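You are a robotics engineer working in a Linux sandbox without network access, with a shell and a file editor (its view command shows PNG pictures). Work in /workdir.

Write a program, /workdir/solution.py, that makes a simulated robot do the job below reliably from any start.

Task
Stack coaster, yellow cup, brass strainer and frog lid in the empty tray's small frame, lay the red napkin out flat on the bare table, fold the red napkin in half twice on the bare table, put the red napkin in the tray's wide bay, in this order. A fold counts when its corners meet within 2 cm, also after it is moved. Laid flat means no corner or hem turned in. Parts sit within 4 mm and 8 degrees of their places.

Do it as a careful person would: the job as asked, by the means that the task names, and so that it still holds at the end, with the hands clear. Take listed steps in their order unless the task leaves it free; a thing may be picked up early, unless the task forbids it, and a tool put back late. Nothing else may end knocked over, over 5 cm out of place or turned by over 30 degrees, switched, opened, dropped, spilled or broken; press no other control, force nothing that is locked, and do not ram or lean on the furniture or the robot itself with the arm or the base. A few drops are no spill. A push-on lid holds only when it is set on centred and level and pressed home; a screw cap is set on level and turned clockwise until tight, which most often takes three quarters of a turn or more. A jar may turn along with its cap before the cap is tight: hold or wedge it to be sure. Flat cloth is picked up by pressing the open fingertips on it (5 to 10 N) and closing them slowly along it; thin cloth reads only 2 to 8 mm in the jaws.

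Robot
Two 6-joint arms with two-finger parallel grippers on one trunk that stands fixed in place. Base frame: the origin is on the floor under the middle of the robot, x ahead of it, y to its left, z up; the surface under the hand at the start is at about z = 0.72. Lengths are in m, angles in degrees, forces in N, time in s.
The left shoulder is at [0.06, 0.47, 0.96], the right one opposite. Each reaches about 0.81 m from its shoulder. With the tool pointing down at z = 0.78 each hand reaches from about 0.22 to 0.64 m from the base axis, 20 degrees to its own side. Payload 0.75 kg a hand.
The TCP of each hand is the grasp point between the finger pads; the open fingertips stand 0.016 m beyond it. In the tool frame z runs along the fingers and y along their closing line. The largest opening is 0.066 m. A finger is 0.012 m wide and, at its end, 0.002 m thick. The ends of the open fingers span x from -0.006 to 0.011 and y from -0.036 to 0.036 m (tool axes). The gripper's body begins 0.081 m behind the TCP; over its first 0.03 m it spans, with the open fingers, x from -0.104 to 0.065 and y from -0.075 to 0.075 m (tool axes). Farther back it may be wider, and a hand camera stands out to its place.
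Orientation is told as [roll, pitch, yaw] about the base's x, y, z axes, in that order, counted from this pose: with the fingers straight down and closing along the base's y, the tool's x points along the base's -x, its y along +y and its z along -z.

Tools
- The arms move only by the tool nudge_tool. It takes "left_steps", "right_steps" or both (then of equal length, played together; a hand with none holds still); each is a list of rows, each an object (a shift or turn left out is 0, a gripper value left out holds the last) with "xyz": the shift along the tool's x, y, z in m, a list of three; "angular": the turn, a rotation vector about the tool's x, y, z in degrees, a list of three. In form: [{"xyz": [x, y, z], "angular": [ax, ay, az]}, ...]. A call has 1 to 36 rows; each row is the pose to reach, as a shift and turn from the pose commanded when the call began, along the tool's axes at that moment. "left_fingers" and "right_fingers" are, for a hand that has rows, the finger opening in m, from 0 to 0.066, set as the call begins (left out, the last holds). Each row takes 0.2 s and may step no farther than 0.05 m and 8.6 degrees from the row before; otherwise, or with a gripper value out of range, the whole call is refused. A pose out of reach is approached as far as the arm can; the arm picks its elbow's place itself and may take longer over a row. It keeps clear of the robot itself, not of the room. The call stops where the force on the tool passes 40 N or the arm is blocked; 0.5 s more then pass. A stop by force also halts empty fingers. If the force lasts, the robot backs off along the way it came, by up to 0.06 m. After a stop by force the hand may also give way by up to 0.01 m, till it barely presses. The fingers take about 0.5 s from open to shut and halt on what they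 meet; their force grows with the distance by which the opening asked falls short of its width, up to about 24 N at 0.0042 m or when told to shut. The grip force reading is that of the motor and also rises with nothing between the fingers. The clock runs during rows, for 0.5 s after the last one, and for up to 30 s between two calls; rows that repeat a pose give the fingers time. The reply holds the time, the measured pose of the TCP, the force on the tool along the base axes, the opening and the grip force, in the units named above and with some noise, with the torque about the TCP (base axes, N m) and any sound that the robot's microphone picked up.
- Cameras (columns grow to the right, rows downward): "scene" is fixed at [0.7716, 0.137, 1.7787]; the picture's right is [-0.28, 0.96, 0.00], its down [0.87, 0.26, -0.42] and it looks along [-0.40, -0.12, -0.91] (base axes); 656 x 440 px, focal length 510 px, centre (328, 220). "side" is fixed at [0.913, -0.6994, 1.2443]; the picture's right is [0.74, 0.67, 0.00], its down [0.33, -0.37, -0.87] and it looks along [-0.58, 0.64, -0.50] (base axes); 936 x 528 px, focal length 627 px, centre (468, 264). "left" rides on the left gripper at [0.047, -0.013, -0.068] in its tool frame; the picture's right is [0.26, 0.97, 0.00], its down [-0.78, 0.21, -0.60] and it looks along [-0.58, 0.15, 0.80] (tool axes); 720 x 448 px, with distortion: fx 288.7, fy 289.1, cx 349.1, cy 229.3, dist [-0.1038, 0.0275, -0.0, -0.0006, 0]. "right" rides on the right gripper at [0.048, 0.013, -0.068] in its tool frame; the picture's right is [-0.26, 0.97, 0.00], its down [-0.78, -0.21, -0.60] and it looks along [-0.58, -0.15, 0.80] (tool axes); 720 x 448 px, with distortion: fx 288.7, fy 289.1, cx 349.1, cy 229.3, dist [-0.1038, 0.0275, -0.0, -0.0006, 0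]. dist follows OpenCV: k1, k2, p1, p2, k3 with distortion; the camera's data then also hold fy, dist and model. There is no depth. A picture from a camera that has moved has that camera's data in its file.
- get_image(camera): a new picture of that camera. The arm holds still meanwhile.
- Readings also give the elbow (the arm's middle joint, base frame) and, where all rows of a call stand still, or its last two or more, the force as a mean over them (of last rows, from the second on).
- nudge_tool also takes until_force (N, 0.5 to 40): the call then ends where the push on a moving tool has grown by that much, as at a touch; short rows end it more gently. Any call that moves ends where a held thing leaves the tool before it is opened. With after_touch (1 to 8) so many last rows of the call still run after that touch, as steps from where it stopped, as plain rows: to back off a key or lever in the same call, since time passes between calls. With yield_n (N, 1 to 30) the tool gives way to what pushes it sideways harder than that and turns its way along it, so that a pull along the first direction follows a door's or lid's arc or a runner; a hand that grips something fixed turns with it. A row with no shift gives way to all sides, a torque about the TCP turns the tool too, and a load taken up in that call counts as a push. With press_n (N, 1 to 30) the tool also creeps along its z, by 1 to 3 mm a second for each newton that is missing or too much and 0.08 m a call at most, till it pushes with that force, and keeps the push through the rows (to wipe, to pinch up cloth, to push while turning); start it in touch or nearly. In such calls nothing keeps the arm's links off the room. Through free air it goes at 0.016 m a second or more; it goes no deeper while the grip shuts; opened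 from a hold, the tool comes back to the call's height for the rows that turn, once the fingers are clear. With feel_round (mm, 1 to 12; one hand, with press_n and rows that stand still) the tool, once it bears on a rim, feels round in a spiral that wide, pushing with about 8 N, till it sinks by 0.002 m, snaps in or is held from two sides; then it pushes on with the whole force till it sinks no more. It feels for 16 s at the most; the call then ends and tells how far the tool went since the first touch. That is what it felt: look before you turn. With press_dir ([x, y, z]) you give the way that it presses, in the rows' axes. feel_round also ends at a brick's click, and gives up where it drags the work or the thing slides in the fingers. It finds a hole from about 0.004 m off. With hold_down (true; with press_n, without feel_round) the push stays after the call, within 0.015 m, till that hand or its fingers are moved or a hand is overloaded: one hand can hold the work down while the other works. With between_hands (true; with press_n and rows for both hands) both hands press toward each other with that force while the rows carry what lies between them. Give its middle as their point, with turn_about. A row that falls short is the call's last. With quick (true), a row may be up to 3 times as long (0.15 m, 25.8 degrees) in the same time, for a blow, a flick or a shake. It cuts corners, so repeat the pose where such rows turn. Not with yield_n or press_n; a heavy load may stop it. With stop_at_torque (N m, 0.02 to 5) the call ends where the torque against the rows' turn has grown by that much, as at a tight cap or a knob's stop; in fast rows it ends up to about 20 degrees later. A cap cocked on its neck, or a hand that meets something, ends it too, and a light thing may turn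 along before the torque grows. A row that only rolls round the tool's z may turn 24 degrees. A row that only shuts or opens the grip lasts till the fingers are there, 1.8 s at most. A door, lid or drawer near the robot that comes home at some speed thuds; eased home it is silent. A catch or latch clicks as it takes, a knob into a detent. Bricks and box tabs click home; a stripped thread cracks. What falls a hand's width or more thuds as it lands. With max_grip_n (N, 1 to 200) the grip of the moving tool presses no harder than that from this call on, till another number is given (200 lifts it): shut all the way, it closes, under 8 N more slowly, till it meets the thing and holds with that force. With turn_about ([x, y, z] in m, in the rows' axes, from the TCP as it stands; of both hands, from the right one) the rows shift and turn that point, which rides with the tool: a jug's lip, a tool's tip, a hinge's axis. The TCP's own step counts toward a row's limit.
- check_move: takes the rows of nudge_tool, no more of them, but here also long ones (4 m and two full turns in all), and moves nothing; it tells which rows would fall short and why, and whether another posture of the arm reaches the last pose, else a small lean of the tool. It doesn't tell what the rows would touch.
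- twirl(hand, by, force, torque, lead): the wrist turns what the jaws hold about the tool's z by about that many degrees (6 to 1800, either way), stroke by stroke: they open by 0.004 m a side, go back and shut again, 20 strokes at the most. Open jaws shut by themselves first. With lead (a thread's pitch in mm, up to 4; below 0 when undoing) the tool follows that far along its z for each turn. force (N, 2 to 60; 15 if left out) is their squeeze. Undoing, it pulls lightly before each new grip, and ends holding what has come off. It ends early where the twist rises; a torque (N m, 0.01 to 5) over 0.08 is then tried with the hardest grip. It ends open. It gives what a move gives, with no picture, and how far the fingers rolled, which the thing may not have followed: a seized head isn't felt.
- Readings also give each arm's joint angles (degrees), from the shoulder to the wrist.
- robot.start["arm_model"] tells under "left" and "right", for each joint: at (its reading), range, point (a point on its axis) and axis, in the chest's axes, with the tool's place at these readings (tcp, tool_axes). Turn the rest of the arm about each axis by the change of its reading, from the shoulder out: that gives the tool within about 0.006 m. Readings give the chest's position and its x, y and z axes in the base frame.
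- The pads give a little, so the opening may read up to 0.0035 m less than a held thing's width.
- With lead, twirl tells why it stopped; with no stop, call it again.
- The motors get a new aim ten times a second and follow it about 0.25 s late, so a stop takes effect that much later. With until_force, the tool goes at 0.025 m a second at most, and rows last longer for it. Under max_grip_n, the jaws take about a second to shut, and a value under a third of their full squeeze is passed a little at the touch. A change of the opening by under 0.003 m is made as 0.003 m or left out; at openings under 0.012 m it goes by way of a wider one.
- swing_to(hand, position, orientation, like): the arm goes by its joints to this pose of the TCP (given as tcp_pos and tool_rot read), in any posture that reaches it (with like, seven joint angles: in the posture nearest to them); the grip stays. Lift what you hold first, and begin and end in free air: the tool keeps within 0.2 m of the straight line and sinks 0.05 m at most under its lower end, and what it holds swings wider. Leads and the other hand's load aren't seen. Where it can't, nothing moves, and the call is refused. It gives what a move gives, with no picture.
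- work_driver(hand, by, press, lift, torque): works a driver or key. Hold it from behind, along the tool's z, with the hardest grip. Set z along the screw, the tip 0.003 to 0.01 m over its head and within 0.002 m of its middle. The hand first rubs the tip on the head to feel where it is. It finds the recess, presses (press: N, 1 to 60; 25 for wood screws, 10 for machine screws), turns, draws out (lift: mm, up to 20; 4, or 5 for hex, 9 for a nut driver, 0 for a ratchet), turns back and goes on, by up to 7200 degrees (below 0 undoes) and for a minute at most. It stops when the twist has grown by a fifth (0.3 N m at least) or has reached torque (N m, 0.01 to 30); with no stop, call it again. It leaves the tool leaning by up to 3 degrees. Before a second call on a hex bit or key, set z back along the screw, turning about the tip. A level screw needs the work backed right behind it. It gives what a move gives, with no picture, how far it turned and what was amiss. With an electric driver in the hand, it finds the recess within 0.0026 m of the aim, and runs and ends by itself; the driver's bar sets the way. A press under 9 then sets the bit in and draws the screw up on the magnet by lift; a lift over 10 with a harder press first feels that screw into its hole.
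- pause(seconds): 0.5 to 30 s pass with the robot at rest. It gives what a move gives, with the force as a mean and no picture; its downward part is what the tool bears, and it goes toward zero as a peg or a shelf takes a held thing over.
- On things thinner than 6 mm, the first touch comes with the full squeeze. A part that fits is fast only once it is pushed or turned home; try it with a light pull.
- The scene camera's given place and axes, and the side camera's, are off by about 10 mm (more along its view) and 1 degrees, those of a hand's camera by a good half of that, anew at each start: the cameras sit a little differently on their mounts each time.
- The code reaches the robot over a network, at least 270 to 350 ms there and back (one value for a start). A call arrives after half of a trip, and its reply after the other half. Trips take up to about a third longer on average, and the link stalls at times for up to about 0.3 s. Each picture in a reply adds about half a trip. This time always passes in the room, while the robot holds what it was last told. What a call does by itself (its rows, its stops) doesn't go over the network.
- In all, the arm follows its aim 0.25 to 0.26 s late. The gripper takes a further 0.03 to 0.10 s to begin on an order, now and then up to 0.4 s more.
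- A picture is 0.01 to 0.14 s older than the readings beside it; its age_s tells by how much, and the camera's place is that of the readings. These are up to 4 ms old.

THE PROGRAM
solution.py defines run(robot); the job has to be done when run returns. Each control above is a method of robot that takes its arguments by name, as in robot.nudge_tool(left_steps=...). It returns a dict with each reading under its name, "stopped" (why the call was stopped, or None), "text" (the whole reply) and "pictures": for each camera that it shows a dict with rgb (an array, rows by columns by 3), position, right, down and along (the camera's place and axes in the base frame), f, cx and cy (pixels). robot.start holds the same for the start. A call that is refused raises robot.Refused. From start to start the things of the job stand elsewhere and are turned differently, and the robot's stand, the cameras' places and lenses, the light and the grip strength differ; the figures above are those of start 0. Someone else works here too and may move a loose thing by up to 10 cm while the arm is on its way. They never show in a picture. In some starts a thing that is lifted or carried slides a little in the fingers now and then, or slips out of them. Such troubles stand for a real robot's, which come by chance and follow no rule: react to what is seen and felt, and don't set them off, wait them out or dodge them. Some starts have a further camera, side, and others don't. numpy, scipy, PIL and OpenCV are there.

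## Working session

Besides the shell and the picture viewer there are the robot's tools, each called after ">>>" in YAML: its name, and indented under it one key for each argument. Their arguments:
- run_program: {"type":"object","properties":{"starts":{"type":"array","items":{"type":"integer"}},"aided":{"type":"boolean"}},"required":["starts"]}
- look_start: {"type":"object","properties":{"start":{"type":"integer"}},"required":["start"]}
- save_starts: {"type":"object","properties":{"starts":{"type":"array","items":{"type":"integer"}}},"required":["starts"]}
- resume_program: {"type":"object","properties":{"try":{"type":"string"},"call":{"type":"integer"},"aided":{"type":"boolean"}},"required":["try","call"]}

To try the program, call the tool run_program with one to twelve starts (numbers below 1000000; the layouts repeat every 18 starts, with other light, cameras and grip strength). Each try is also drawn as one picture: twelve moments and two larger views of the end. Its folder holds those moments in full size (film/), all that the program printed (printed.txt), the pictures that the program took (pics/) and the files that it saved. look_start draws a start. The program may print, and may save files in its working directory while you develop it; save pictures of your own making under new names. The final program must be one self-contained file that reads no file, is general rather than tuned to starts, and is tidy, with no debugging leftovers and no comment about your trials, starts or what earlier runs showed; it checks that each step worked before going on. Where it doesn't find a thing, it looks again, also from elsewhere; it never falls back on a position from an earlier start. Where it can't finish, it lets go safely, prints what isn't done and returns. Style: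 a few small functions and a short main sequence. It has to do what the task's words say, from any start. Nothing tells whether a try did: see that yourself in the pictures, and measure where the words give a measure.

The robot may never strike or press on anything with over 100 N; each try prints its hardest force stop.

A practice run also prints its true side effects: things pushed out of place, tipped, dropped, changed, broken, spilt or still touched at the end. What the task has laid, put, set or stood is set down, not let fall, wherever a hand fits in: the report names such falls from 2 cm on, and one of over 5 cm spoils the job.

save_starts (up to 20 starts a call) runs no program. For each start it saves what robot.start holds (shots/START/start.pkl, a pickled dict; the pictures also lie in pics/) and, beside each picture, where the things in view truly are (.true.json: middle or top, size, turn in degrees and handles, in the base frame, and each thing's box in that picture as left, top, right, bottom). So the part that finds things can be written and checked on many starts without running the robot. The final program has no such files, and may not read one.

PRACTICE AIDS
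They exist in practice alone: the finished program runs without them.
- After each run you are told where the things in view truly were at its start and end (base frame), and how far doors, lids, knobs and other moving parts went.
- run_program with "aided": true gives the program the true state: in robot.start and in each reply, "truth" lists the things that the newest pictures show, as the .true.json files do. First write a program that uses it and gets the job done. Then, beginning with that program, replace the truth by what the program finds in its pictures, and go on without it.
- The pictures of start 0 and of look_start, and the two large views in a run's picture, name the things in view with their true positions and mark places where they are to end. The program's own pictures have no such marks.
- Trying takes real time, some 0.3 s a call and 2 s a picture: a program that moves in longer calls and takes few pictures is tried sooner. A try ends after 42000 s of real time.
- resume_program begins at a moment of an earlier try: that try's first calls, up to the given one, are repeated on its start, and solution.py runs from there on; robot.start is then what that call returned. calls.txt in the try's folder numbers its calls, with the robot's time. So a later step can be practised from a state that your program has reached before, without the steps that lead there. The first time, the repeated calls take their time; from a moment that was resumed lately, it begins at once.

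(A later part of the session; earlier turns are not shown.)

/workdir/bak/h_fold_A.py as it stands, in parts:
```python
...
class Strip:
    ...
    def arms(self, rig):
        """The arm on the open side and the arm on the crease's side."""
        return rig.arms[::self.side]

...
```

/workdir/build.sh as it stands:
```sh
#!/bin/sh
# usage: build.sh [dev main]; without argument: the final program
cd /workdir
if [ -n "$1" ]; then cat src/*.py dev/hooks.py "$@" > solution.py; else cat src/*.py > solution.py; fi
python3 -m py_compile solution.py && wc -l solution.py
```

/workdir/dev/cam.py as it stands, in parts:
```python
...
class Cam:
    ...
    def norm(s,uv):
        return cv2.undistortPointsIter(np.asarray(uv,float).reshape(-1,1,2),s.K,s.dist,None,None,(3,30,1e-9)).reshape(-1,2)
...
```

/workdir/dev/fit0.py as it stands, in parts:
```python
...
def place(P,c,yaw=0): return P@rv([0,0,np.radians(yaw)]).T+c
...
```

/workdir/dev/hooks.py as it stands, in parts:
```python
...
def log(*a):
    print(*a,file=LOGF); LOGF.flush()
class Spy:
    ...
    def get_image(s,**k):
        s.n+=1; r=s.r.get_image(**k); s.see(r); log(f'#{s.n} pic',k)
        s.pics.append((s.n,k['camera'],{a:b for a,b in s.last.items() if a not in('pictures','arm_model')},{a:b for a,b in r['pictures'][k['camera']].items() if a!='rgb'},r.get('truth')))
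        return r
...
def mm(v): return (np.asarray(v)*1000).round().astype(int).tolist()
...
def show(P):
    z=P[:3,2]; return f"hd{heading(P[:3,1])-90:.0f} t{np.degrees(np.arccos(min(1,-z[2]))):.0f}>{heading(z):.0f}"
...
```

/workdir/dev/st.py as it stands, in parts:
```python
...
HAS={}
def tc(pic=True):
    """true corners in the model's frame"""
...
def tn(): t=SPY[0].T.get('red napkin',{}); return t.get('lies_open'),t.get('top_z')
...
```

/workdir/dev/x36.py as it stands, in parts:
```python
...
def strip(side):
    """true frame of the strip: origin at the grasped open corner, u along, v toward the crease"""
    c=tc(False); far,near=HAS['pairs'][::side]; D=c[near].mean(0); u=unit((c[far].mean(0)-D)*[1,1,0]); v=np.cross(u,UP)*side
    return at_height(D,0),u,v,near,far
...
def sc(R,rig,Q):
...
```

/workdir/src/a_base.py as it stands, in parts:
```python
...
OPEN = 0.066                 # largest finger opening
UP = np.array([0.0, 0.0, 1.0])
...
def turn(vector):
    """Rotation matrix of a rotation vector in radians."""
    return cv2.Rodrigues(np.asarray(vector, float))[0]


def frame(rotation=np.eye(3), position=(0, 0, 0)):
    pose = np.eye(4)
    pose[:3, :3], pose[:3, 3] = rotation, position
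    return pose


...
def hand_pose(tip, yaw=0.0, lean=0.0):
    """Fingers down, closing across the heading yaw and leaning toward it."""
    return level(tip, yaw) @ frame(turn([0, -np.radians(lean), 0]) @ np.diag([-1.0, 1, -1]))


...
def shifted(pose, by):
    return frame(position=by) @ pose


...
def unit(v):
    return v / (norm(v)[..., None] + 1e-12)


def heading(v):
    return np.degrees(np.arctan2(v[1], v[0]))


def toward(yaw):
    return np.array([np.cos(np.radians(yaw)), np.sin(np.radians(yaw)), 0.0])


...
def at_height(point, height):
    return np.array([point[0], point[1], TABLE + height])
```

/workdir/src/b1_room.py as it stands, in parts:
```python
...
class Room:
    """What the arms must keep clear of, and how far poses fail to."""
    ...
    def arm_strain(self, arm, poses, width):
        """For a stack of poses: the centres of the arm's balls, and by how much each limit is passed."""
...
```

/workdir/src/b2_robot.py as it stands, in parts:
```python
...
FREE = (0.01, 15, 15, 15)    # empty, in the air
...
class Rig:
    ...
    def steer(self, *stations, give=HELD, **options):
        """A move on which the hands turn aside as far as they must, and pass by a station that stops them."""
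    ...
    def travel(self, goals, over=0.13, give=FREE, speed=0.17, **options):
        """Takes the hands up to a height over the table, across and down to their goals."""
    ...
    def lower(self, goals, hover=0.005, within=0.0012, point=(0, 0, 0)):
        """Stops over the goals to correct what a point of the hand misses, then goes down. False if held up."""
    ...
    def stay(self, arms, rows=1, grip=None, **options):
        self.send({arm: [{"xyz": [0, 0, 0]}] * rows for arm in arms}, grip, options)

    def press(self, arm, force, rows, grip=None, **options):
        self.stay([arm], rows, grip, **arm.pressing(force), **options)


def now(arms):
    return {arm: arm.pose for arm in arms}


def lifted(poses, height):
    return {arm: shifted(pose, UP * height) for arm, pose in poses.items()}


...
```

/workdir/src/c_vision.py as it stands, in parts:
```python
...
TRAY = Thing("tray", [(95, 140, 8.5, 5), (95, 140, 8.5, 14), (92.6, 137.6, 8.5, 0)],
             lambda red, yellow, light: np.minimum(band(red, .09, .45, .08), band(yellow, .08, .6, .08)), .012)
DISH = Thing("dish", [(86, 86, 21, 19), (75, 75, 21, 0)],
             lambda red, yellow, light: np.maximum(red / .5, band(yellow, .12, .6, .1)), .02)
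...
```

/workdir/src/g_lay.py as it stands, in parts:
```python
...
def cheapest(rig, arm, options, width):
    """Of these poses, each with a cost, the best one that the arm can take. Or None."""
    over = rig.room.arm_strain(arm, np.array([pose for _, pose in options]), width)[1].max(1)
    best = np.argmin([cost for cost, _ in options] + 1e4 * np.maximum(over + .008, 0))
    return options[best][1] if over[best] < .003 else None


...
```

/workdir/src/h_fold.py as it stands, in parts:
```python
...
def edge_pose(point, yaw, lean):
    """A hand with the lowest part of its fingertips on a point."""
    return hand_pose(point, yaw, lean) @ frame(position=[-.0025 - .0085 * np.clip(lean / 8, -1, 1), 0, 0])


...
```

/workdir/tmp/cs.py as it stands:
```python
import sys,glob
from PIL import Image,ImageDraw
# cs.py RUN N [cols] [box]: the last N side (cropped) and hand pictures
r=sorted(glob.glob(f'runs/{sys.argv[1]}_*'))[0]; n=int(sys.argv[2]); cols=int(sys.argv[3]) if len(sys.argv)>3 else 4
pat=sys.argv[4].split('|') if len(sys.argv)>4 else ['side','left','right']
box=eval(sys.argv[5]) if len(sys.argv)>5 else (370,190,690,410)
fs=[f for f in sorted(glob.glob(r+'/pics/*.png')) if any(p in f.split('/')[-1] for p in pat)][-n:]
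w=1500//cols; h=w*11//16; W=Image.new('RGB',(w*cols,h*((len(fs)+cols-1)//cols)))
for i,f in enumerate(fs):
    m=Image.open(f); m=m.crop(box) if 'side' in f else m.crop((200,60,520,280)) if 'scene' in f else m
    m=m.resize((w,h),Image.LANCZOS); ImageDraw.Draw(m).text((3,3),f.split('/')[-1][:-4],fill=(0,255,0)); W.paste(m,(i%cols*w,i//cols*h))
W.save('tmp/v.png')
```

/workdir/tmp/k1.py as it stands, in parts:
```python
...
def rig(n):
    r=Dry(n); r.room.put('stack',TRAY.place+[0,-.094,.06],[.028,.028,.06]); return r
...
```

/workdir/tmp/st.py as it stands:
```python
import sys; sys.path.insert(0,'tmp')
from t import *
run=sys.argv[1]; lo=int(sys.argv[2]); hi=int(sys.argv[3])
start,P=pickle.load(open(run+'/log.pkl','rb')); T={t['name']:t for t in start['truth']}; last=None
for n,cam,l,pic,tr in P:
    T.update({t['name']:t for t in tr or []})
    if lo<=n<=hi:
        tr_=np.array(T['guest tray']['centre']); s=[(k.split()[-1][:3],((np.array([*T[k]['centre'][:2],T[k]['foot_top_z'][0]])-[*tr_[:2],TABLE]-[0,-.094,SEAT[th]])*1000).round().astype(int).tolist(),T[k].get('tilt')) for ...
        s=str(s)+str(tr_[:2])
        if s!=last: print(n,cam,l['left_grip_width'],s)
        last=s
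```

View /workdir/tmp/v.png

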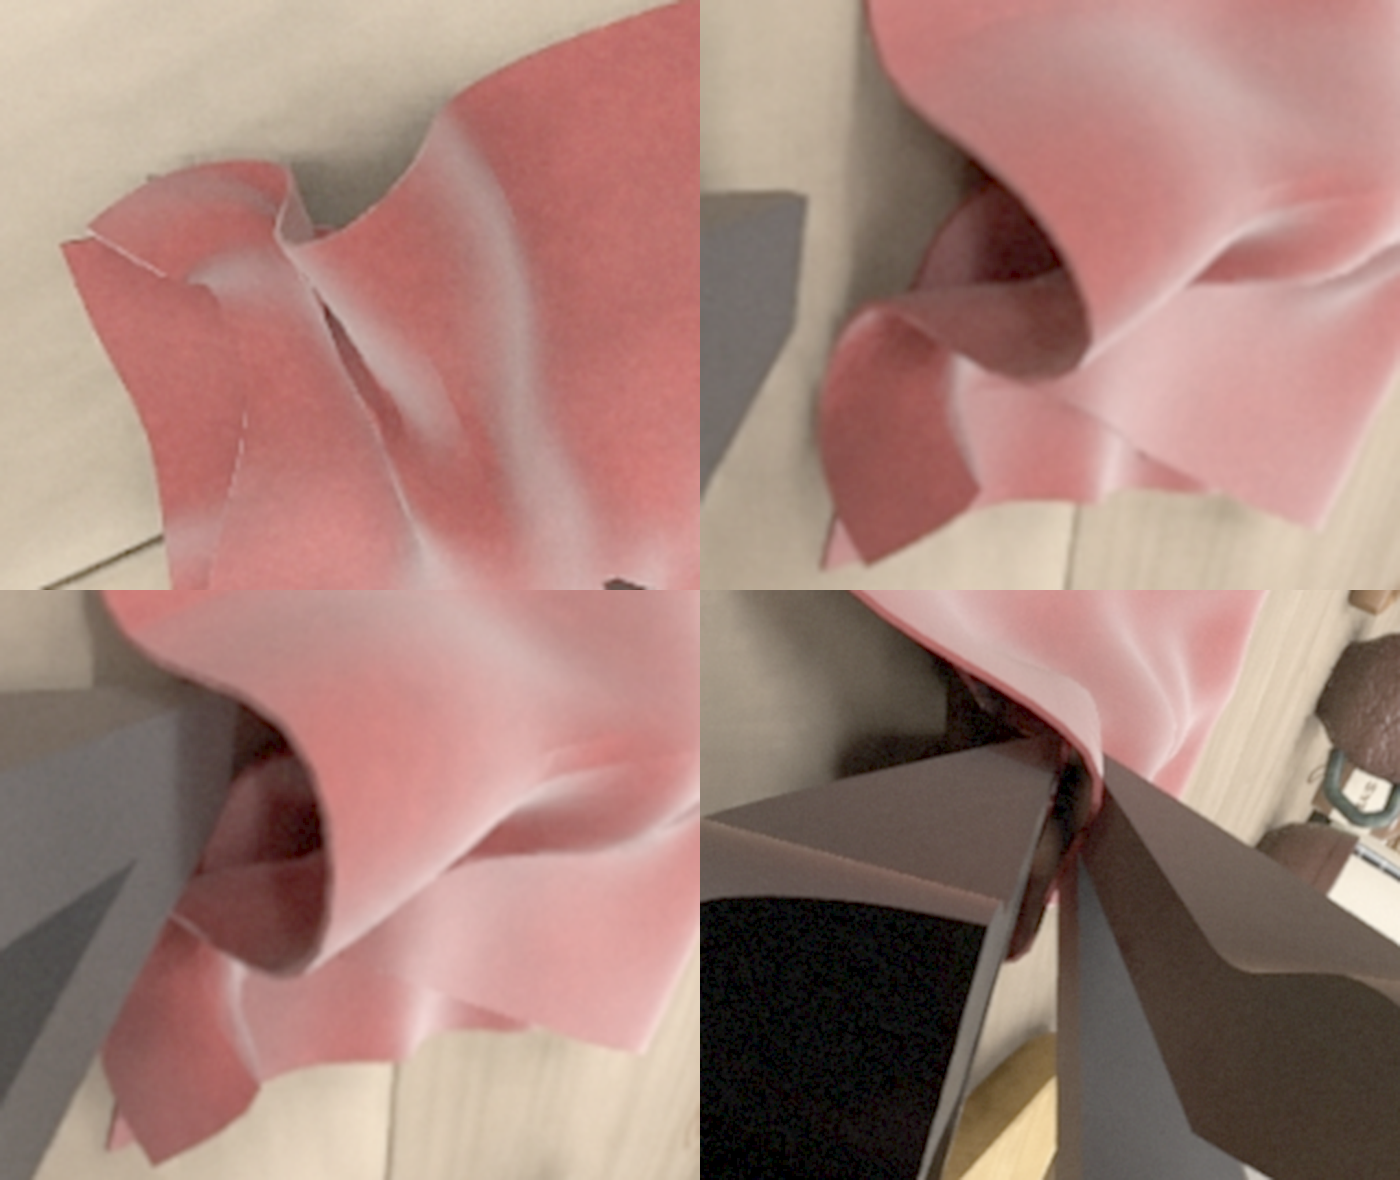

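```bash
cd /workdir && cat tmp/k3.py; cat tmp/dry.py | head -40; diff bak/src_166/g_lay.py src/g_lay.py; diff bak/src_166/f_cloth.py src/f_cloth.py
```

```text
import sys; sys.path.insert(0,'tmp')
from k1 import *
import itertools
def pointing(tip,h,slope,roll): return hand_pose(tip,h,90-slope)@frame(turn(UP*np.radians(roll)))
def shovel(low,h,slope,roll,w=OPEN):
    return pointing(np.array(low)+(toward(h)*np.sin(np.radians(slope))+UP*np.cos(np.radians(slope)))*(w/2+.002),h,slope,roll)
def best(r,arm,P,w,flat=False):
    ov=r.room.arm_strain(arm,np.array(P),w)[1]
    if flat: ov[:,5:5+len(Room.RADII)-6]-=.012
    k=ov.max(1).argmin(); return ov[k].max(),N[ov[k].argmax()]
def keyposes(s,psi):
    """name, arm index, width, flat, poses relative to p"""
    hu,hv=s*(90-psi),-s*psi; u,v=toward(hu),toward(hv); A,B=(0,1)[::s]; K=[]; Z=lambda z:UP*(TABLE+z)
    for nm,(a,z) in dict(hang=(-.06,.29),far=(.225,.075),down=(.014,.006)).items():
        for arm,d,dg in ((A,.256,-45*s),(B,.014,45*s)):
            K.append((nm+'AB'[arm!=A],arm,0,0,[hand_pose(u*d+v*a+Z(z),hv+dg+t,l) for t in (-30,-15,0,15,30) for l in ((0,15,30,45) if nm!='down' else (0,15,30))]))
    K.append(('ridge',A,.064,0,[hand_pose(u*.045+v*.012+Z(0),hv+t,l) for t in (-10,0,10) for l in (-10,5,20,35)]))
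    for d in (-.015,.02): K.append(('scoop',A,.045,1,[shovel(u*.04+v*d+Z(.002),hv+t,sl,ro,.045) for t in (-15,0,15) for sl in (34,38) for ro in (-90,90)]))
    K.append(('endD',A,.02,1,[pointing(u*.11+v*.02+Z(.012),hv+t,sl,ro) for t in (-15,0,15) for sl in (38,45,55) for ro in (-90,90)]))
    K.append(('M',B,.03,0,[tilted(u*.015+v*.14+Z(.006),hu,hv+180,tl)@frame(turn([0,np.radians(l),0])) for tl in (20,30) for l in range(-40,41,10)]))
    K.append(('endM',B,.03,0,[hand_pose(u*.13+v*.135+Z(.02),hu+t,l) for t in (-40,0,40) for l in (0,20,40)]))
    return K,[u*a+v*b for a in np.linspace(-.005,.275,6) for b in (-.005,.08,.17)]
for n in (0,8,2,3,5,11,6,9,12,16,17):
    r=rig(n); N=names(r); print('layout',n,'edge',r.room.edge.round(3),'tray y',TRAY.place[1].round(2),'dish',DISH.place[:2].round(2),round(DISH.yaw))
    for s in (1,-1):
        out=[]
        for psi in (0,15,30,45):
            K,foot=keyposes(s,psi); bst=(1,)
            for x in np.arange(r.room.edge+.015,.42,.02):
                for y in np.arange(-.24,.25,.02):
                    p=np.array([x,y,0])
                    if not r.room.bare([p+f+UP*TABLE for f in foot],.005): continue
                    w=(-1,'')
                    for nm,a,wd,fl,P in K:
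                        o,why=best(r,r.arms[a],[shifted(q,p) for q in P],wd,fl); w=max(w,(o,nm+':'+why))
                        if w[0]>bst[0]: break
                    if w[0]<bst[0]: bst=(w[0],w[1],round(x,3),round(y,2))
            out.append(f"{psi}: "+('none' if bst[0]==1 else f"{bst[0]*1000:.0f} {bst[1]} {bst[2]} {bst[3]}"))
        print('  side',s,' | '.join(out),flush=True)
import sys,os; sys.path.insert(0,'tmp')
from lib import *
class Dry(Rig):
    def __init__(s,n):
        Rig.__init__(s,Fake(startof(n))); T=truth(n); s.reset()
        for k,th in NAMES.items():
            th.put(level([*T[k]['centre'][:2],TABLE],wrap(T[k]['yaw']+90,90 if th is DISH else 180)))
        mark(s.room,TRAY,DISH); s.room.edge=TRAY.place[0]-.128; s.room.put('crate',at_height(TRAY.place+[.344,.231,0],.155),[.203,.203,.158])
    def reset(s): s.j4=s.j6=s.miss=s.worst=0; s.j5=99
    def stat(s):
        r=f"{s.j4:.0f}/{s.j5:.0f}/{s.j6:.0f}"+(f" MISS{s.miss*1000:.0f}" if s.miss>.002 else '')+(f" S{s.worst*1000:.0f}" if s.worst>.003 else ''); s.reset(); return r
    def ease(s,*a,**k):
        e,w=Rig.ease(s,*a,**k); s.worst=max(s.worst,w)
        if w>.003 and not k.get('alone') and os.environ.get('V'):
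            for i,g in enumerate(e):
                G={**now(s.arms),**g}; P={x:p[None] for x,p in G.items()}; W={x:x.width for x in G}; t=s.room.strain(P,W)[0]
                if t.max()>.003:
                    nb=len(Room.RADII); names=['span','near','bend','roll','wedge']+['table']*(nb-6)+[f'{b}{j}' for b in s.room.boxes for j in range(nb)]
                    names=[x.side[0]+':'+n for x in G for n in names]+[f'arms{j}' for j in range(nb)]
                    print('   ',i,len(e),[(names[j],round(t[j]*1000)) for j in np.argsort(-t)[:3]],[(p[:3,3].round(3).tolist(),round(heading(p[:3,1])-90),round(np.degrees(np.arccos(-p[2,2]))),round(heading(p[:3,2]))) for p in G.values()])
        return e,w
    def move(s,*st,speed=.14,grip=None,**k):
        for g in fill([now(st[0]),*st],.02,4):
            for a,p in g.items():
                a.joints,m=a.solve(p,a.joints); d=np.degrees(a.joints); s.miss=max(s.miss,m); s.j4=max(s.j4,abs(d[3])); s.j5=min(s.j5,d[4]); s.j6=max(s.j6,abs(d[5]))
                if grip is not None: a.width=max(grip,.003)
        return True
    def stay(s,arms,rows=1,grip=None,**k):
        for a in arms:
            if grip is not None: a.width=.053 if k.get('max_grip_n')==22 else max(grip,.003)
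    def look(s,arm=None): return None
def still_there(*a): return True
def in_hand(*a): pass
if __name__=='__main__':
  import lib; lib.still_there=still_there; lib.in_hand=in_hand
  for n in map(int,sys.argv[1:] or range(18)):
    r=Dry(n); o=[]
    try:
        park(r); tour(r); o.append('tour '+r.stat()); mark(r.room,*PARTS)
        for p in PARTS:
3a4,9
> # Corners that trail over the table come to lie flat. So the hands lay the napkin down toward the robot
> # by its near corners; where those are not to be had, they first lay it down the other way round.
> 
> # Stations of a held hem on its way down: distance from the end, height, and lean of the hands.
> LAY = [(.34, .245, 55), (.205, .21, 35), (.125, .16, 20), (.055, .08, 10), (.012, .025, 10)]
> 
21,28c27,35
< def take_wad(rig, arm, wad, yaw):
<     """Pinches a wad of the heaped napkin lightly, at about this heading."""
<     options = [(abs(turn_) + lean, hand_pose(wad, yaw + turn_, lean)) for turn_ in range(-70, 71, 10) for lean in range(0, 41, 5)]
<     over = rig.room.arm_strain(arm, np.array([pose for _, pose in options]), .06)[1].max(1)
<     goal = options[np.argmin([cost for cost, _ in options] + 1e4 * np.maximum(over + .008, 0))][1]
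<     rig.travel({arm: shifted(goal, UP * .07)}, grip=.06, max_grip_n=12)
<     if rig.room.top_near(wad, 0) > TABLE and not still_there(DISH, rig.look(arm)):
<         return False
---
> def cheapest(rig, arm, options, width):
>     """Of these poses, each with a cost, the best one that the arm can take. Or None."""
>     over = rig.room.arm_strain(arm, np.array([pose for _, pose in options]), width)[1].max(1)
>     best = np.argmin([cost for cost, _ in options] + 1e4 * np.maximum(over + .008, 0))
>     return options[best][1] if over[best] < .003 else None
> 
> 
> def pinch_wad(rig, arm, goal):
>     """Presses the open fingertips on the cloth below them and shuts them."""
32c39
<     return arm.width > .002
---
>     return arm.width > .0006
35c42
< def draw_out(rig, site):
---
> def draw_out(rig, outline, site):
38c45,51
<     if take_wad(rig, arm, at_height(overview(rig, .02).middle + toward(yaw - 10) * .043, .008), yaw):
---
>     wad = at_height(outline.middle + toward(yaw - 10) * .043, .008)
>     goal = cheapest(rig, arm, [(abs(turn_) + lean, hand_pose(wad, yaw + turn_, lean))
>                                for turn_ in range(-70, 71, 10) for lean in range(0, 41, 5)], .06)
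>     if goal is None:
>         raise Trouble("cannot reach the napkin in the dish")
>     rig.travel({arm: shifted(goal, UP * .07)}, grip=.06, max_grip_n=12)
>     if still_there(DISH, rig.look(arm)) and pinch_wad(rig, arm, goal):
50,56c63,99
< def flat_corners(outline):
<     """The napkin's corners if it lies flat, with each of them sharp; else None."""
<     corners = outline.corners()
<     sides, diagonals = (norm(corners - np.roll(corners, step, 0)) for step in (1, 2))
<     sharp = all(outline.tip_near(corner, .008, span=16, widest=115) for corner in corners)
<     return corners if sharp and sides.min() > .24 and diagonals.min() > .355 and outline.area > .064 else None
< 
---
> def far_grips(rig, outline, site):
>     """Pinches near the napkin's two far corners, or one pinch where both hands do not fit or reach."""
>     goals = {}
>     for arm, side in sorted(zip(rig.arms, (1, -1)), key=lambda hand: -hand[1] * site[1]):
>         goal = cheapest(rig, arm, [(lean / 2 - 1000 * point @ toward(55 * side),
>                                     hand_pose(at_height(point, .003), heading(point - arm.shoulder) * .8, lean))
>                                    for point in [outline.middle, *outline.inner] for lean in (0, 15, 30)], .04)
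>         if goal is not None and rig.ease([{**goals, arm: goal}], (0, 0, 0, 0), .04)[1] < .003:
>             goals[arm] = goal
>     if not goals:
>         raise Trouble("cannot reach the napkin")
>     return goals
> 
> 
> def shake_out(rig, outline, site):
>     """Lifts the napkin by the top layer of its far side, and lays it down away from the robot."""
>     goals = far_grips(rig, outline, site)
>     rig.travel(lifted(goals, .06), grip=.04, max_grip_n=200)
>     held = [arm for arm, goal in goals.items() if pinch_wad(rig, arm, goal)]
>     if len(held) == len(goals):
>         half = norm(held[0].tip - held[-1].tip) / 2
>         way = [{arm: hand_pose(site + [SIDE - back, half * side, height], -30 * side, 10)
>                 for arm, side in zip(rig.arms, (1, -1)) if arm in held} for back, height, _ in [(.34, .32, 0), *LAY]]
>         rig.steer(lifted(now(held), .05), speed=0.08)
>         rig.steer(lifted(now(held), .2), way[0], give=(0.003, 15, 20, 15), free=False)
>         rig.steer(*way[1:], give=(0.003, 15, 20, 15), speed=0.1, free=False)
>     let_go(rig, list(goals))
> 
> 
> def near_hem(rig, outline):
>     """Two neighbouring corners on the near or right side that the left and the right hand can take. Or None."""
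>     tips = outline.tips(widest=112)
>     pairs = [(left, right) for left, right in zip(tips, tips[1:] + tips[:1])
>              if -140 < heading(right[0] - left[0]) < -10 and .12 < norm(right[0] - left[0]) < .3
>              and rig.room.bare([left[0], right[0]], .012)
>              and all(stance(rig, arm, *tip)[0] < NO_WAY for arm, tip in zip(rig.arms, (left, right)))]
>     return max(pairs, key=lambda pair: pair[1][0] @ toward(-98), default=None)
58,61d100
< def right_corner(rig, outline):
<     """The corner for the right hand: on the bare table, in its reach and farthest to the near right. Or None."""
<     tips = [tip for tip in outline.tips(widest=110) if rig.room.bare([tip[0]], .012) and stance(rig, rig.right, *tip)[0] < NO_WAY]
<     return max(tips, key=lambda tip: tip[0] @ toward(-98), default=None)
63,65c102,103
< 
< def take_in_turn(rig, outline, corner):
<     """Pinches the right corner, pulls the near hem straight by it, and pinches the corner at the hem's other end."""
---
> def take_in_turn(rig, first, other):
>     """Pinches a corner with the right hand, pulls a hem straight by it, and pinches the hem's other end."""
67,68c105
<     other = outline.rim[np.argmax(outline.rim @ toward(heading(corner[0] - outline.middle) - 85))]
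<     if not pinch_corners(rig, {right: corner}):
---
>     if not pinch_corners(rig, {right: first}):
70,75c107,111
<     way = min(heading(right.tip - other), -55)
<     goal = at_height(other + toward(way) * max(norm(right.tip - other), .25), .025)
<     goal[2] += rig.room.top_near(goal, .05) - TABLE
<     rig.steer(lifted(now([right]), goal[2] - right.tip[2]), {right: hand_pose(goal, way + 135, 10)}, speed=0.08)
<     corner = Outline(rig.look(), other, .12).tip_near(other, .06)
<     return bool(corner) and pinch_corners(rig, {left: (corner[0], heading(right.tip - corner[0]) + 45)}) and has_cloth(right)
---
>     way = heading(right.tip - other[0]) - P.get('swing', 0)
>     goal = at_height(other[0] + toward(way) * max(norm(right.tip - other[0]), .235), P.get('lift', .05))
>     rig.steer(lifted(now([right]), .035), {right: hand_pose(goal, way + 135, 10)}, speed=0.08)
>     other = Outline(rig.look(), other[0], .16).tip_near(other[0], .1)
>     return bool(other) and pinch_corners(rig, {left: (other[0], heading(right.tip - other[0]) + 45)}) and has_cloth(right)
80c116
<     far = min(.345, .675 - site[0])
---
>     far = min(LAY[0][0], .67 - site[0])
82c118
<     rig.steer(hem(rig, site, 0, .08, .15), hem(rig, site, 0, .2, .31, 35), hem(rig, site, 0, far, .30, 55),
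---
>     rig.steer(hem(rig, site, .08, .15, 10), hem(rig, site, .2, .31, 35), hem(rig, site, far + .005, .30, 55),
84,85c120
<     rig.steer(*[hem(rig, site, 0, *station) for station in ((far - .005, .245, 55), (.205, .21, 35), (.125, .16, 20),
<                                                             (.055, .08), (.012, .025))],
---
>     rig.steer(*[hem(rig, site, min(ahead, far), height, lean) for ahead, height, lean in LAY],
87c122
<     rig.steer(hem(rig, site, 0, .002, .006), speed=0.06, free=False)
---
>     rig.steer(hem(rig, site, .002, .006, 10), speed=0.06, free=False)
97a133,140
> def lies_flat(outline, site):
>     """Whether the napkin lies flat at the site, with each of its corners sharp."""
>     corners = outline.corners()
>     sides, diagonals = (norm(corners - np.roll(corners, step, 0)) for step in (1, 2))
>     return (all(outline.tip_near(corner, .008, span=16, widest=115) for corner in corners) and outline.area > .064
>             and sides.min() > .24 and diagonals.min() > .355 and norm(corners[:2].mean(0) - site) < .05)
> 
> 
99,113c142,159
<     """Lays the napkin out flat and returns its corners."""
<     for attempt in range(5):
<         outline = overview(rig)
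<         if flat_corners(outline) is not None:
<             return flat_corners(outline)
<         corner = norm((outline.middle - DISH.place)[:2]) > .08 and right_corner(rig, outline)
<         if not corner:
<             draw_out(rig, lay_site(rig.room))
<             continue
<         site = lay_site(rig.room)
<         for _ in range(3 * take_in_turn(rig, outline, corner)):
<             spread(rig, site)
<             if not has_cloth(*rig.arms) or trails_flat(rig, site):
<                 break
<         let_go(rig, rig.arms)
---
>     """Lays the napkin out flat on the bare table."""
>     tries = 0
>     for attempt in range(10):
>         outline, site = overview(rig), lay_site(rig.room)
>         if lies_flat(outline, site):
>             return
>         pair = tries < 2 and near_hem(rig, outline)
>         if norm((outline.middle - DISH.place)[:2]) < .06:
>             draw_out(rig, overview(rig, .02), site)
>         elif pair:
>             for _ in range(3 * take_in_turn(rig, *pair[::-1])):
>                 spread(rig, site)
>                 if not has_cloth(*rig.arms) or trails_flat(rig, site):
>                     break
>             let_go(rig, rig.arms)
>         else:
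>             shake_out(rig, outline, site)
>         tries = tries + 1 if pair else 0
25c25,27
<         self.middle = points[cv2.fillPoly(np.zeros(red.shape, np.uint8), [rim], 1) > 0].mean(0)
---
>         inside = cv2.fillPoly(np.zeros(red.shape, np.uint8), [rim], 1)
>         self.middle = points[inside > 0].mean(0)
>         self.inner = points[::4, ::4][ndimage.distance_transform_edt(inside)[::4, ::4] * cell > .026]
28c30
<         """Its corners, each a point and the heading into the cloth, as judged over span mm of rim."""
---
>         """Its corners anticlockwise, each a point and the heading into the cloth, as judged over span mm of rim."""
30c32
<         sharp = np.where(np.cross(ahead, back)[:, 2] > 0, dot(back, ahead), -1)
---
>         sharp = np.where(np.cross(ahead, back)[:, 2] > 0, dot(back, ahead), -1) + 1e-9 * np.arange(len(back))
42a45,55
>     def farthest(self, corner, way):
>         """The point of the rim near a corner that lies farthest along a way; None if that is out of sight."""
>         near = norm((self.rim - corner)[:, :2]) < .045
>         index = np.argmax(self.rim @ way + near)
>         return self.rim[index] if near[index] and self.real[index] else None
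> 
>     def fills(self, length, width, slack):
>         """Whether it is about a rectangle of this size."""
>         size = sorted(cv2.minAreaRect(self.rim[:, :2].astype(np.float32))[1])
>         return np.allclose(size, [width, length], atol=slack) and self.area > (.92 - 6 * slack) * size[0] * size[1]
> 
113,116c126,129
< def hem(rig, middle, yaw, ahead, height, lean=10, half=HOLD):
<     """Both hands holding a hem across a heading, ahead of a point and at a height."""
<     return {arm: hand_pose(at_height(middle + toward(yaw) * ahead + toward(yaw + 90) * half * sign, height + arm.floor),
<                            yaw - 45 * sign, lean) for arm, sign in zip(rig.arms, (1, -1))}
---
> def hem(rig, site, ahead, height, lean):
>     """Both hands holding a hem by its corners, ahead of a point and at a height."""
>     return {arm: hand_pose(site + [ahead, HOLD * side, height + arm.floor], -45 * side, lean)
>             for arm, side in zip(rig.arms, (1, -1))}
```

```bash
cd /workdir && cat > tmp/k4.py <<'E'
import sys; sys.path.insert(0,'tmp')
from k1 import *
def pointing(tip,h,slope,roll): return hand_pose(tip,h,90-slope)@frame(turn(UP*np.radians(roll)))
def shovel(low,h,slope,roll,w=OPEN):
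    return pointing(np.array(low)+(toward(h)*np.sin(np.radians(slope))+UP*np.cos(np.radians(slope)))*(w/2+.002),h,slope,roll)
r=rig(5); A,B=r.arms; u,v=toward(75),toward(-15); D=at_height([.385,-.09],0)
for inset in (.03,.04,.05):
  for lean in (10,0,-10):
    o=[]
    for skew in (0,15,30,45):
      for w,sl in ((.034,33),):
        a=shovel(D+u*.045+v*.01,-15-skew,sl,90,w); b=hand_pose(D+u*.045+v*inset+UP*.004,-15,lean)
        ba,oa=r.room.arm_strain(A,a[None],w); bb,ob=r.room.arm_strain(B,b[None],.044)
        d=norm(ba[0][:,None]-bb[0][None])-Room.RADII-Room.RADII[:,None]; i,j=np.unravel_index(d.argmin(),d.shape)
        o.append(f"{skew}: {d.min()*1000:.0f}({i},{j})")
    print(inset,lean,'reachB',round(ob[0,0]*1000),*o)
E
python3 tmp/k4.py
```

```text
0.03 10 reachB -31 0: -23(5,18) 15: -29(5,17) 30: -26(5,17) 45: -17(5,17)
0.03 0 reachB -16 0: -16(5,18) 15: -21(5,19) 30: -20(5,19) 45: -14(5,19)
0.03 -10 reachB 2 0: -1(5,19) 15: -4(5,19) 30: -6(5,19) 45: -6(5,19)
0.04 10 reachB -27 0: -24(5,18) 15: -33(5,19) 30: -27(5,19) 45: -18(5,17)
0.04 0 reachB -11 0: -10(5,18) 15: -14(5,19) 30: -16(5,19) 45: -13(5,19)
0.04 -10 reachB 7 0: 7(5,19) 15: 4(5,19) 30: 1(5,19) 45: -0(5,19)
0.05 10 reachB -23 0: -19(5,19) 15: -24(5,19) 30: -25(5,19) 45: -19(5,19)
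0.05 0 reachB -7 0: -3(5,18) 15: -6(5,19) 30: -8(5,19) 45: -9(5,19)
0.05 -10 reachB 12 0: 15(5,19) 15: 13(5,19) 30: 10(5,19) 45: 7(5,19)
```

```bash
cd /workdir && for r in 179 180 168; do echo == $r; grep ^RES runs/${r}_*/dev.txt | cut -c1-230 | head -24; done; python3 - <<'E'
import sys; sys.path.insert(0,'tmp')
from k1 import *
for n in range(18):
    r=rig(n); print(n,'edge',r.room.edge.round(3),'trayy',(TRAY.place[1]-.14).round(2),'dish',DISH.place[:2].round(2),round(DISH.yaw),end=' | ')
E
```

```text
== 179
RES Q dict()
RES goals ['hd-85 t10>-85', 'hd49 t20>49']
RES ridge [0.002, 0.0018] [[-22, 2, -5], [-8, 16, -2]]
RES  left [[0, 1, -4], [-1, 6, -1]]
RES goals ['hd-85 t10>-85', 'hd-266 t10>94']
RES held [0.0068, 0.0065] [[11, 0, -3], [26, 7, 3]] [[-15, 19, -2], [2, -19, 1]] [233, 278]
RES hang [[-80, 139, 31], [-80, -129, 34]] [[-5, 6, -18], [-1, -25, 6]]
RES far [[-9, 140, 1], [-9, -130, 1]]
RES back [[-9, 140, 1], [-9, -130, 2]] [[-5, 6, -19], [-1, -23, 7]]
RES down [[44, -7, 1], [42, -8, 30]] B moved [[-5, -2, 0], [0, 0, 0]] [[2, -1, 2], [2, 0, 5]]
RES open [[44, -6, 1], [39, -12, 9]]
RES F1 [[44, -6, 1], [39, -12, 9]] Bz [1, 3] B moved [[-6, -2, 0], [0, 0, 1]] (0.5, 0.749)
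RES state c1 264
== 180
RES Q dict(zc=.001,e=.032,w=.046,wo=.018,slope=36,ds=(.008,.02))
RES corners [[267, 160, 4], [534, 182, 5], [281, -110, 6], [544, -91, 3]]
RES ruck ['hd-85 t15>-85', 'hd-266 t20>94']
RES  shut [0.0043, 0.0049] [[-32, -7, 8], [-20, 0, -1]]
RES  left [[-8, 0, 3], [-8, 2, 6]] (0.9, 0.74)
RES scoop l [-13.0, -0.1, 1.5] ([-0.6, 7.2, 1.7], [[0, 0, 0]]) ([13.0, 4.6, 1.7], [[-2, -4, 1]])
RES   w 0.0016 tip [40, 0, 28] moved [[-10, -28, 41]] in [[-16, -8, -25]] [79, 52, -36]
RES scoop r [-12.1, -1.1, 0.3] ([6.6, -2.5, -0.2], [[-2, 5, 1]]) ([11.9, -6.4, -0.3], [[-1, 5, 0]])
RES   w 0.0 tip [42, -1, 27] moved [[-18, 54, 22]] in [[-16, 11, 9]] [67, 54, -24]
RES Trouble no cloth
== 168
RES Q dict(h=-125,tilt=61)
RES corners [[-11, -6, 4], [0, 0, 12]]
RES cams [(np.float64(-0.01085296761854146), 1, array([[-54.,  85.,  48.]])), (np.float64(0.004116105726909795), -1, array([[ -54.,   85., -132.]]))]
RES hover [6, 10, 9] hd-34 t61>-125
RES touch [6, 10, 9] hd-34 t61>-125 0.3
RES half [-9, -2, 4] [10.2, -1.4, -7.0] [[0, 0, 0], [0, 0, 0]]
RES slid [-15, -14, 4] [11.7, -1.7, -7.3] [[-5, -10, -2], [-1, -2, 10]]
RES shut 0.0016 [[1, 44, 1], [-6, 0, -11]]
RES up 0.0016 [[-3, 73, 23], [-5, 1, -11]]
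0 edge 0.257 trayy 0.18 dish [ 0.4 -0.3] 4 | 1 edge 0.257 trayy 0.18 dish [ 0.41 -0.26] 13 | 2 edge 0.357 trayy 0.23 dish [ 0.53 -0.27] 7 | 3 edge 0.307 trayy 0.23 dish [ 0.47 -0.21] 8 | 4 edge 0.257 trayy 0.18 dish [ 0.43 -0.33] -11 | 5 edge 0.257 trayy 0.28 dish [ 0.42 -0.26] -7 | 6 edge 0.207 trayy 0.18 dish [ 0.42 -0.28] 10 | 7 edge 0.257 trayy 0.18 dish [ 0.5  -0.27] -37 | 8 edge 0.257 trayy 0.18 dish [ 0.46 -0.35] -2 | 9 edge 0.257 trayy 0.08 dish [ 0.46 -0.39] -8 | 10 edge 0.257 trayy 0.08 dish [ 0.44 -0.4 ] -18 | 11 edge 0.257 trayy 0.28 dish [ 0.48 -0.17] -20 | 12 edge 0.357 trayy 0.28 dish [ 0.61 -0.19] 22 | 13 edge 0.257 trayy 0.28 dish [ 0.5  -0.19] 3 | 14 edge 0.257 trayy 0.28 dish [ 0.39 -0.2 ] -4 | 15 edge 0.307 trayy 0.23 dish [ 0.49 -0.22] -9 | 16 edge 0.207 trayy 0.13 dish [ 0.45 -0.34] 0 | 17 edge 0.207 trayy 0.23 dish [ 0.32 -0.31] -12 | 
```

```bash
cd /workdir && cat > dev/x37.py <<'E'
def kr(R,rig,Q):
    """ridge in the far hem: a keel under the strip's corner once it is turned over"""
    side=Q.get('side',1); A=rig.arms[::side][1]; c0=tc(); o=HAS['o1']; i,j=[o[3],o[1]][::side]; D=at_height(c0[i],0); u=unit((c0[j]-D)*[1,1,0]); v=np.cross(u,UP)*side; UV=lambda p:mm(np.asarray(p)@np.array([u,v,UP]).T)
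    w=Q.get('w',.046); p=at_height(D+u*Q.get('e',.055)-v*Q.get('inset',.012),.002)
    goal=cheapest(rig,A,[(abs(l-10)+3*abs(t),edge_pose(p,heading(v)+t,l)) for l in range(-20,46,5) for t in range(-30,31,5)],w); log('RES keel',show(goal)); f=Q.get('force',8)
    rig.travel({A:shifted(goal,UP*.04)},over=.1,grip=w,max_grip_n=200); rig.lower({A:goal},hover=.014,within=.002); rig.press(A,6,3); rig.press(A,6,2,grip=0)
    c=tc(); log('RES  shut',A.width,UV((c-c0)[i]),UV(A.tip-goal[:3,3]))
    rig.stay([A],grip=Q.get('wo',.018)); rig.steer(lifted(now([A]),.06),give=FREE,speed=.06); c=tc(); R.get_image(camera=A.side); log('RES  left',UV((c-c0)[i]),tn())
def se(R,rig,Q):
    side=Q.get('side',1); c=tc(); D,u,v,near,far=strip(side)
    HAS['ridge']=(at_height(D+u*(max((c[near]-D)@u)+Q.get('es',.015))+v*max((c[near]-D)@v),0),u,v); log('RES pair',mm((c[near]-D)@np.array([u,v,UP]).T))
    sc(R,rig,{'zc':.002,'ds':((.008,0),(.02,0)),**Q})
E
./build.sh dev/st.py dev/pt.py dev/x36.py dev/x37.py; echo "dict(do='kr cf se mg pt',wM=.032,deep=.002)" > dev/q.txt
```

```text
1994 solution.py
```

>>> resume_program:
  try: "runs/167_start77"
  call: 193
  aided: true

```text
start 77: the program ran to its end; ended at 524 s after 110 calls; force stops 0; side effects: none; picture: runs/185_start77/film.png
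truly, at the start (base frame, m): wooden coaster middle [0.535, 0.364, 0.728], turned 6.0 degrees; yellow guest cup middle [0.655, 0.22, 0.745], turned 102.0 degrees; brass strainer middle [0.438, 0.171, 0.736], turned 28.0 degrees; frog lid middle [0.332, 0.219, 0.737], turned -62.0 degrees; red napkin middle [0.416, -0.261, 0.738], its own corners [[0.35, -0.178, 0.749], [0.328, -0.314, 0.748], [0.483, -0.345, 0.725], [0.498, -0.195, 0.73]], 31% lying open; bare table top [0.493, 0.14, 0.72], turned -90.0 degrees; tray's wide bay top [0.385, 0.464, 0.726], turned -90.0 degrees; guest tray middle [0.385, 0.42, 0.728], turned -90.0 degrees; bamboo dish middle [0.419, -0.262, 0.731], turned -97.0 degrees; spare wooden slat middle [0.692, 0.485, 0.886], turned -90.0 degrees; white tea cup middle [0.702, 0.558, 0.872], turned 145.0 degrees; purple-banded tea cup middle [0.665, 0.635, 0.876], turned 171.0 degrees; white-rimmed tasting cup middle [0.795, 0.253, 0.754], turned -160.0 degrees
truly, at the end (base frame, m): wooden coaster middle [0.385, 0.326, 0.734], turned 90.0 degrees; yellow guest cup middle [0.386, 0.325, 0.765], turned 50.0 degrees; brass strainer middle [0.385, 0.324, 0.784], turned 41.0 degrees; frog lid middle [0.385, 0.323, 0.811], turned -25.0 degrees; red napkin middle [0.434, 0.034, 0.727], its own corners [[0.345, 0.078, 0.721], [0.35, 0.068, 0.722], [0.37, 0.083, 0.737], [0.501, -0.009, 0.736]], 24% lying open; bare table top [0.493, 0.14, 0.72], turned -90.0 degrees; tray's wide bay top [0.385, 0.464, 0.726], turned -90.0 degrees; bamboo dish middle [0.419, -0.262, 0.731], turned -97.0 degrees; guest tray middle [0.385, 0.42, 0.728], turned -90.0 degrees
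```

```bash
cd /workdir; grep ^RES runs/185_*/dev.txt | cut -c1-260; python3 tmp/cs.py 185 16 4 "left|right"
```

```text
RES Q dict(do='kr cf se mg pt',wM=.032,deep=.002)
RES keel hd2 t35>2
RES  shut 0.0043 [33, 9, 11] [6, 6, 0]
RES  left [18, 8, 1] (0.93, 0.737)
RES held [0.0022, 0.0014] [[12, 1, 0], [12, 2, -5]] [249, 278]
RES hang [[-101, 137, 42], [-88, -130, 57]]
RES far [[-39, 137, 1], [-23, -135, 1]] ['hd-67 t27>-53', 'hd40 t10>43']
RES far2 [[1, 149, 1], [-1, -125, 1]]
RES peel [[2, 150, 1], [0, -124, 1]] [1, 12]
RES back [[2, 150, 1], [0, -124, 1]] [[11, 0, 1], [12, 3, -6]]
RES near [[25, -9, 27], [18, 8, 30]] B moved [[-2, 1, 0], [1, 1, 0]]
RES down [[20, -9, 5], [5, 10, 12]] B moved [[-14, 4, 0], [2, 0, 0]] [[1, -2, 1], [2, 0, 1]]
RES open [[12, -9, 1], [4, 5, 6]]
RES F1 [[12, -9, 1], [4, 5, 6]] B [[-12, 150, 1], [2, -124, 1]] (0.49, 0.743)
RES state c1 248
RES pair [[3, 2, 7], [-3, -2, 1]]
RES heading -13 -13 [403, -61, 720]
RES scoop [-4, -13, 9] [-2, -7, 3] ([-2, 9, 3], [[-2, 2, 3], [3, 12, -1]]) ([-2, 20, 3], [[-2, 13, 0], [1, 24, -1]])
RES   w 0.002 tip [-3, 35, 26] moved [[3, 20, 25], [1, 5, 0]] in [[-9, -3, -16], [-16, -40, -15]] [-73, 46, 20]
RES M [-37, 128, 0]
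RES M pinch 0.0018 30 [27, -15, 12] [-8, 78, -13] moved [[-1, 1, -1], [0, 0, 0]]
RES ear [15, 25]
RES up [[-80, -15, 0], [-80, -14, 0]] [[-9, -3, -16], [19, -56, 145]] [0.002, 0.0018] [-178, 44, 138]
RES turn 0 [[-80, -15, 0], [-80, -14, 0]] [[-101, 24, 123], [-143, 140, 3]] ['hd1 t48>-12', 'hd-22 t20>45']
RES turn 1 [[-80, -15, 0], [-80, -14, 0]] [[-34, 26, 66], [-124, 135, 24]] ['hd57 t37>-17', 'hd-85 t34>51']
RES turn 2 [[-80, -16, 0], [-79, -14, 0]] [[-16, 21, 40], [-100, 131, 37]] ['hd69 t32>-17', 'hd-100 t39>50']
RES turn 3 [[-75, -16, 2], [-77, -14, 0]] [[-9, 23, 29], [-84, 132, 40]] ['hd69 t31>-19', 'hd-102 t45>54']
RES M open [[-4, 3, 2], [4, -3, 1], [3, 29, 25], [-51, 167, 18]]
RES open [[-4, 3, 2], [4, -3, 1], [-4, 20, 23], [-51, 167, 16]]
RES out [[-4, 4, 2], [4, -4, 1], [15, 20, 17], [-46, 168, 16]]
RES F2 [[-4, 4, 2], [4, -4, 1], [15, 20, 17], [-46, 168, 16]] 179 (0.24, 0.764)
RES state c2 303
```

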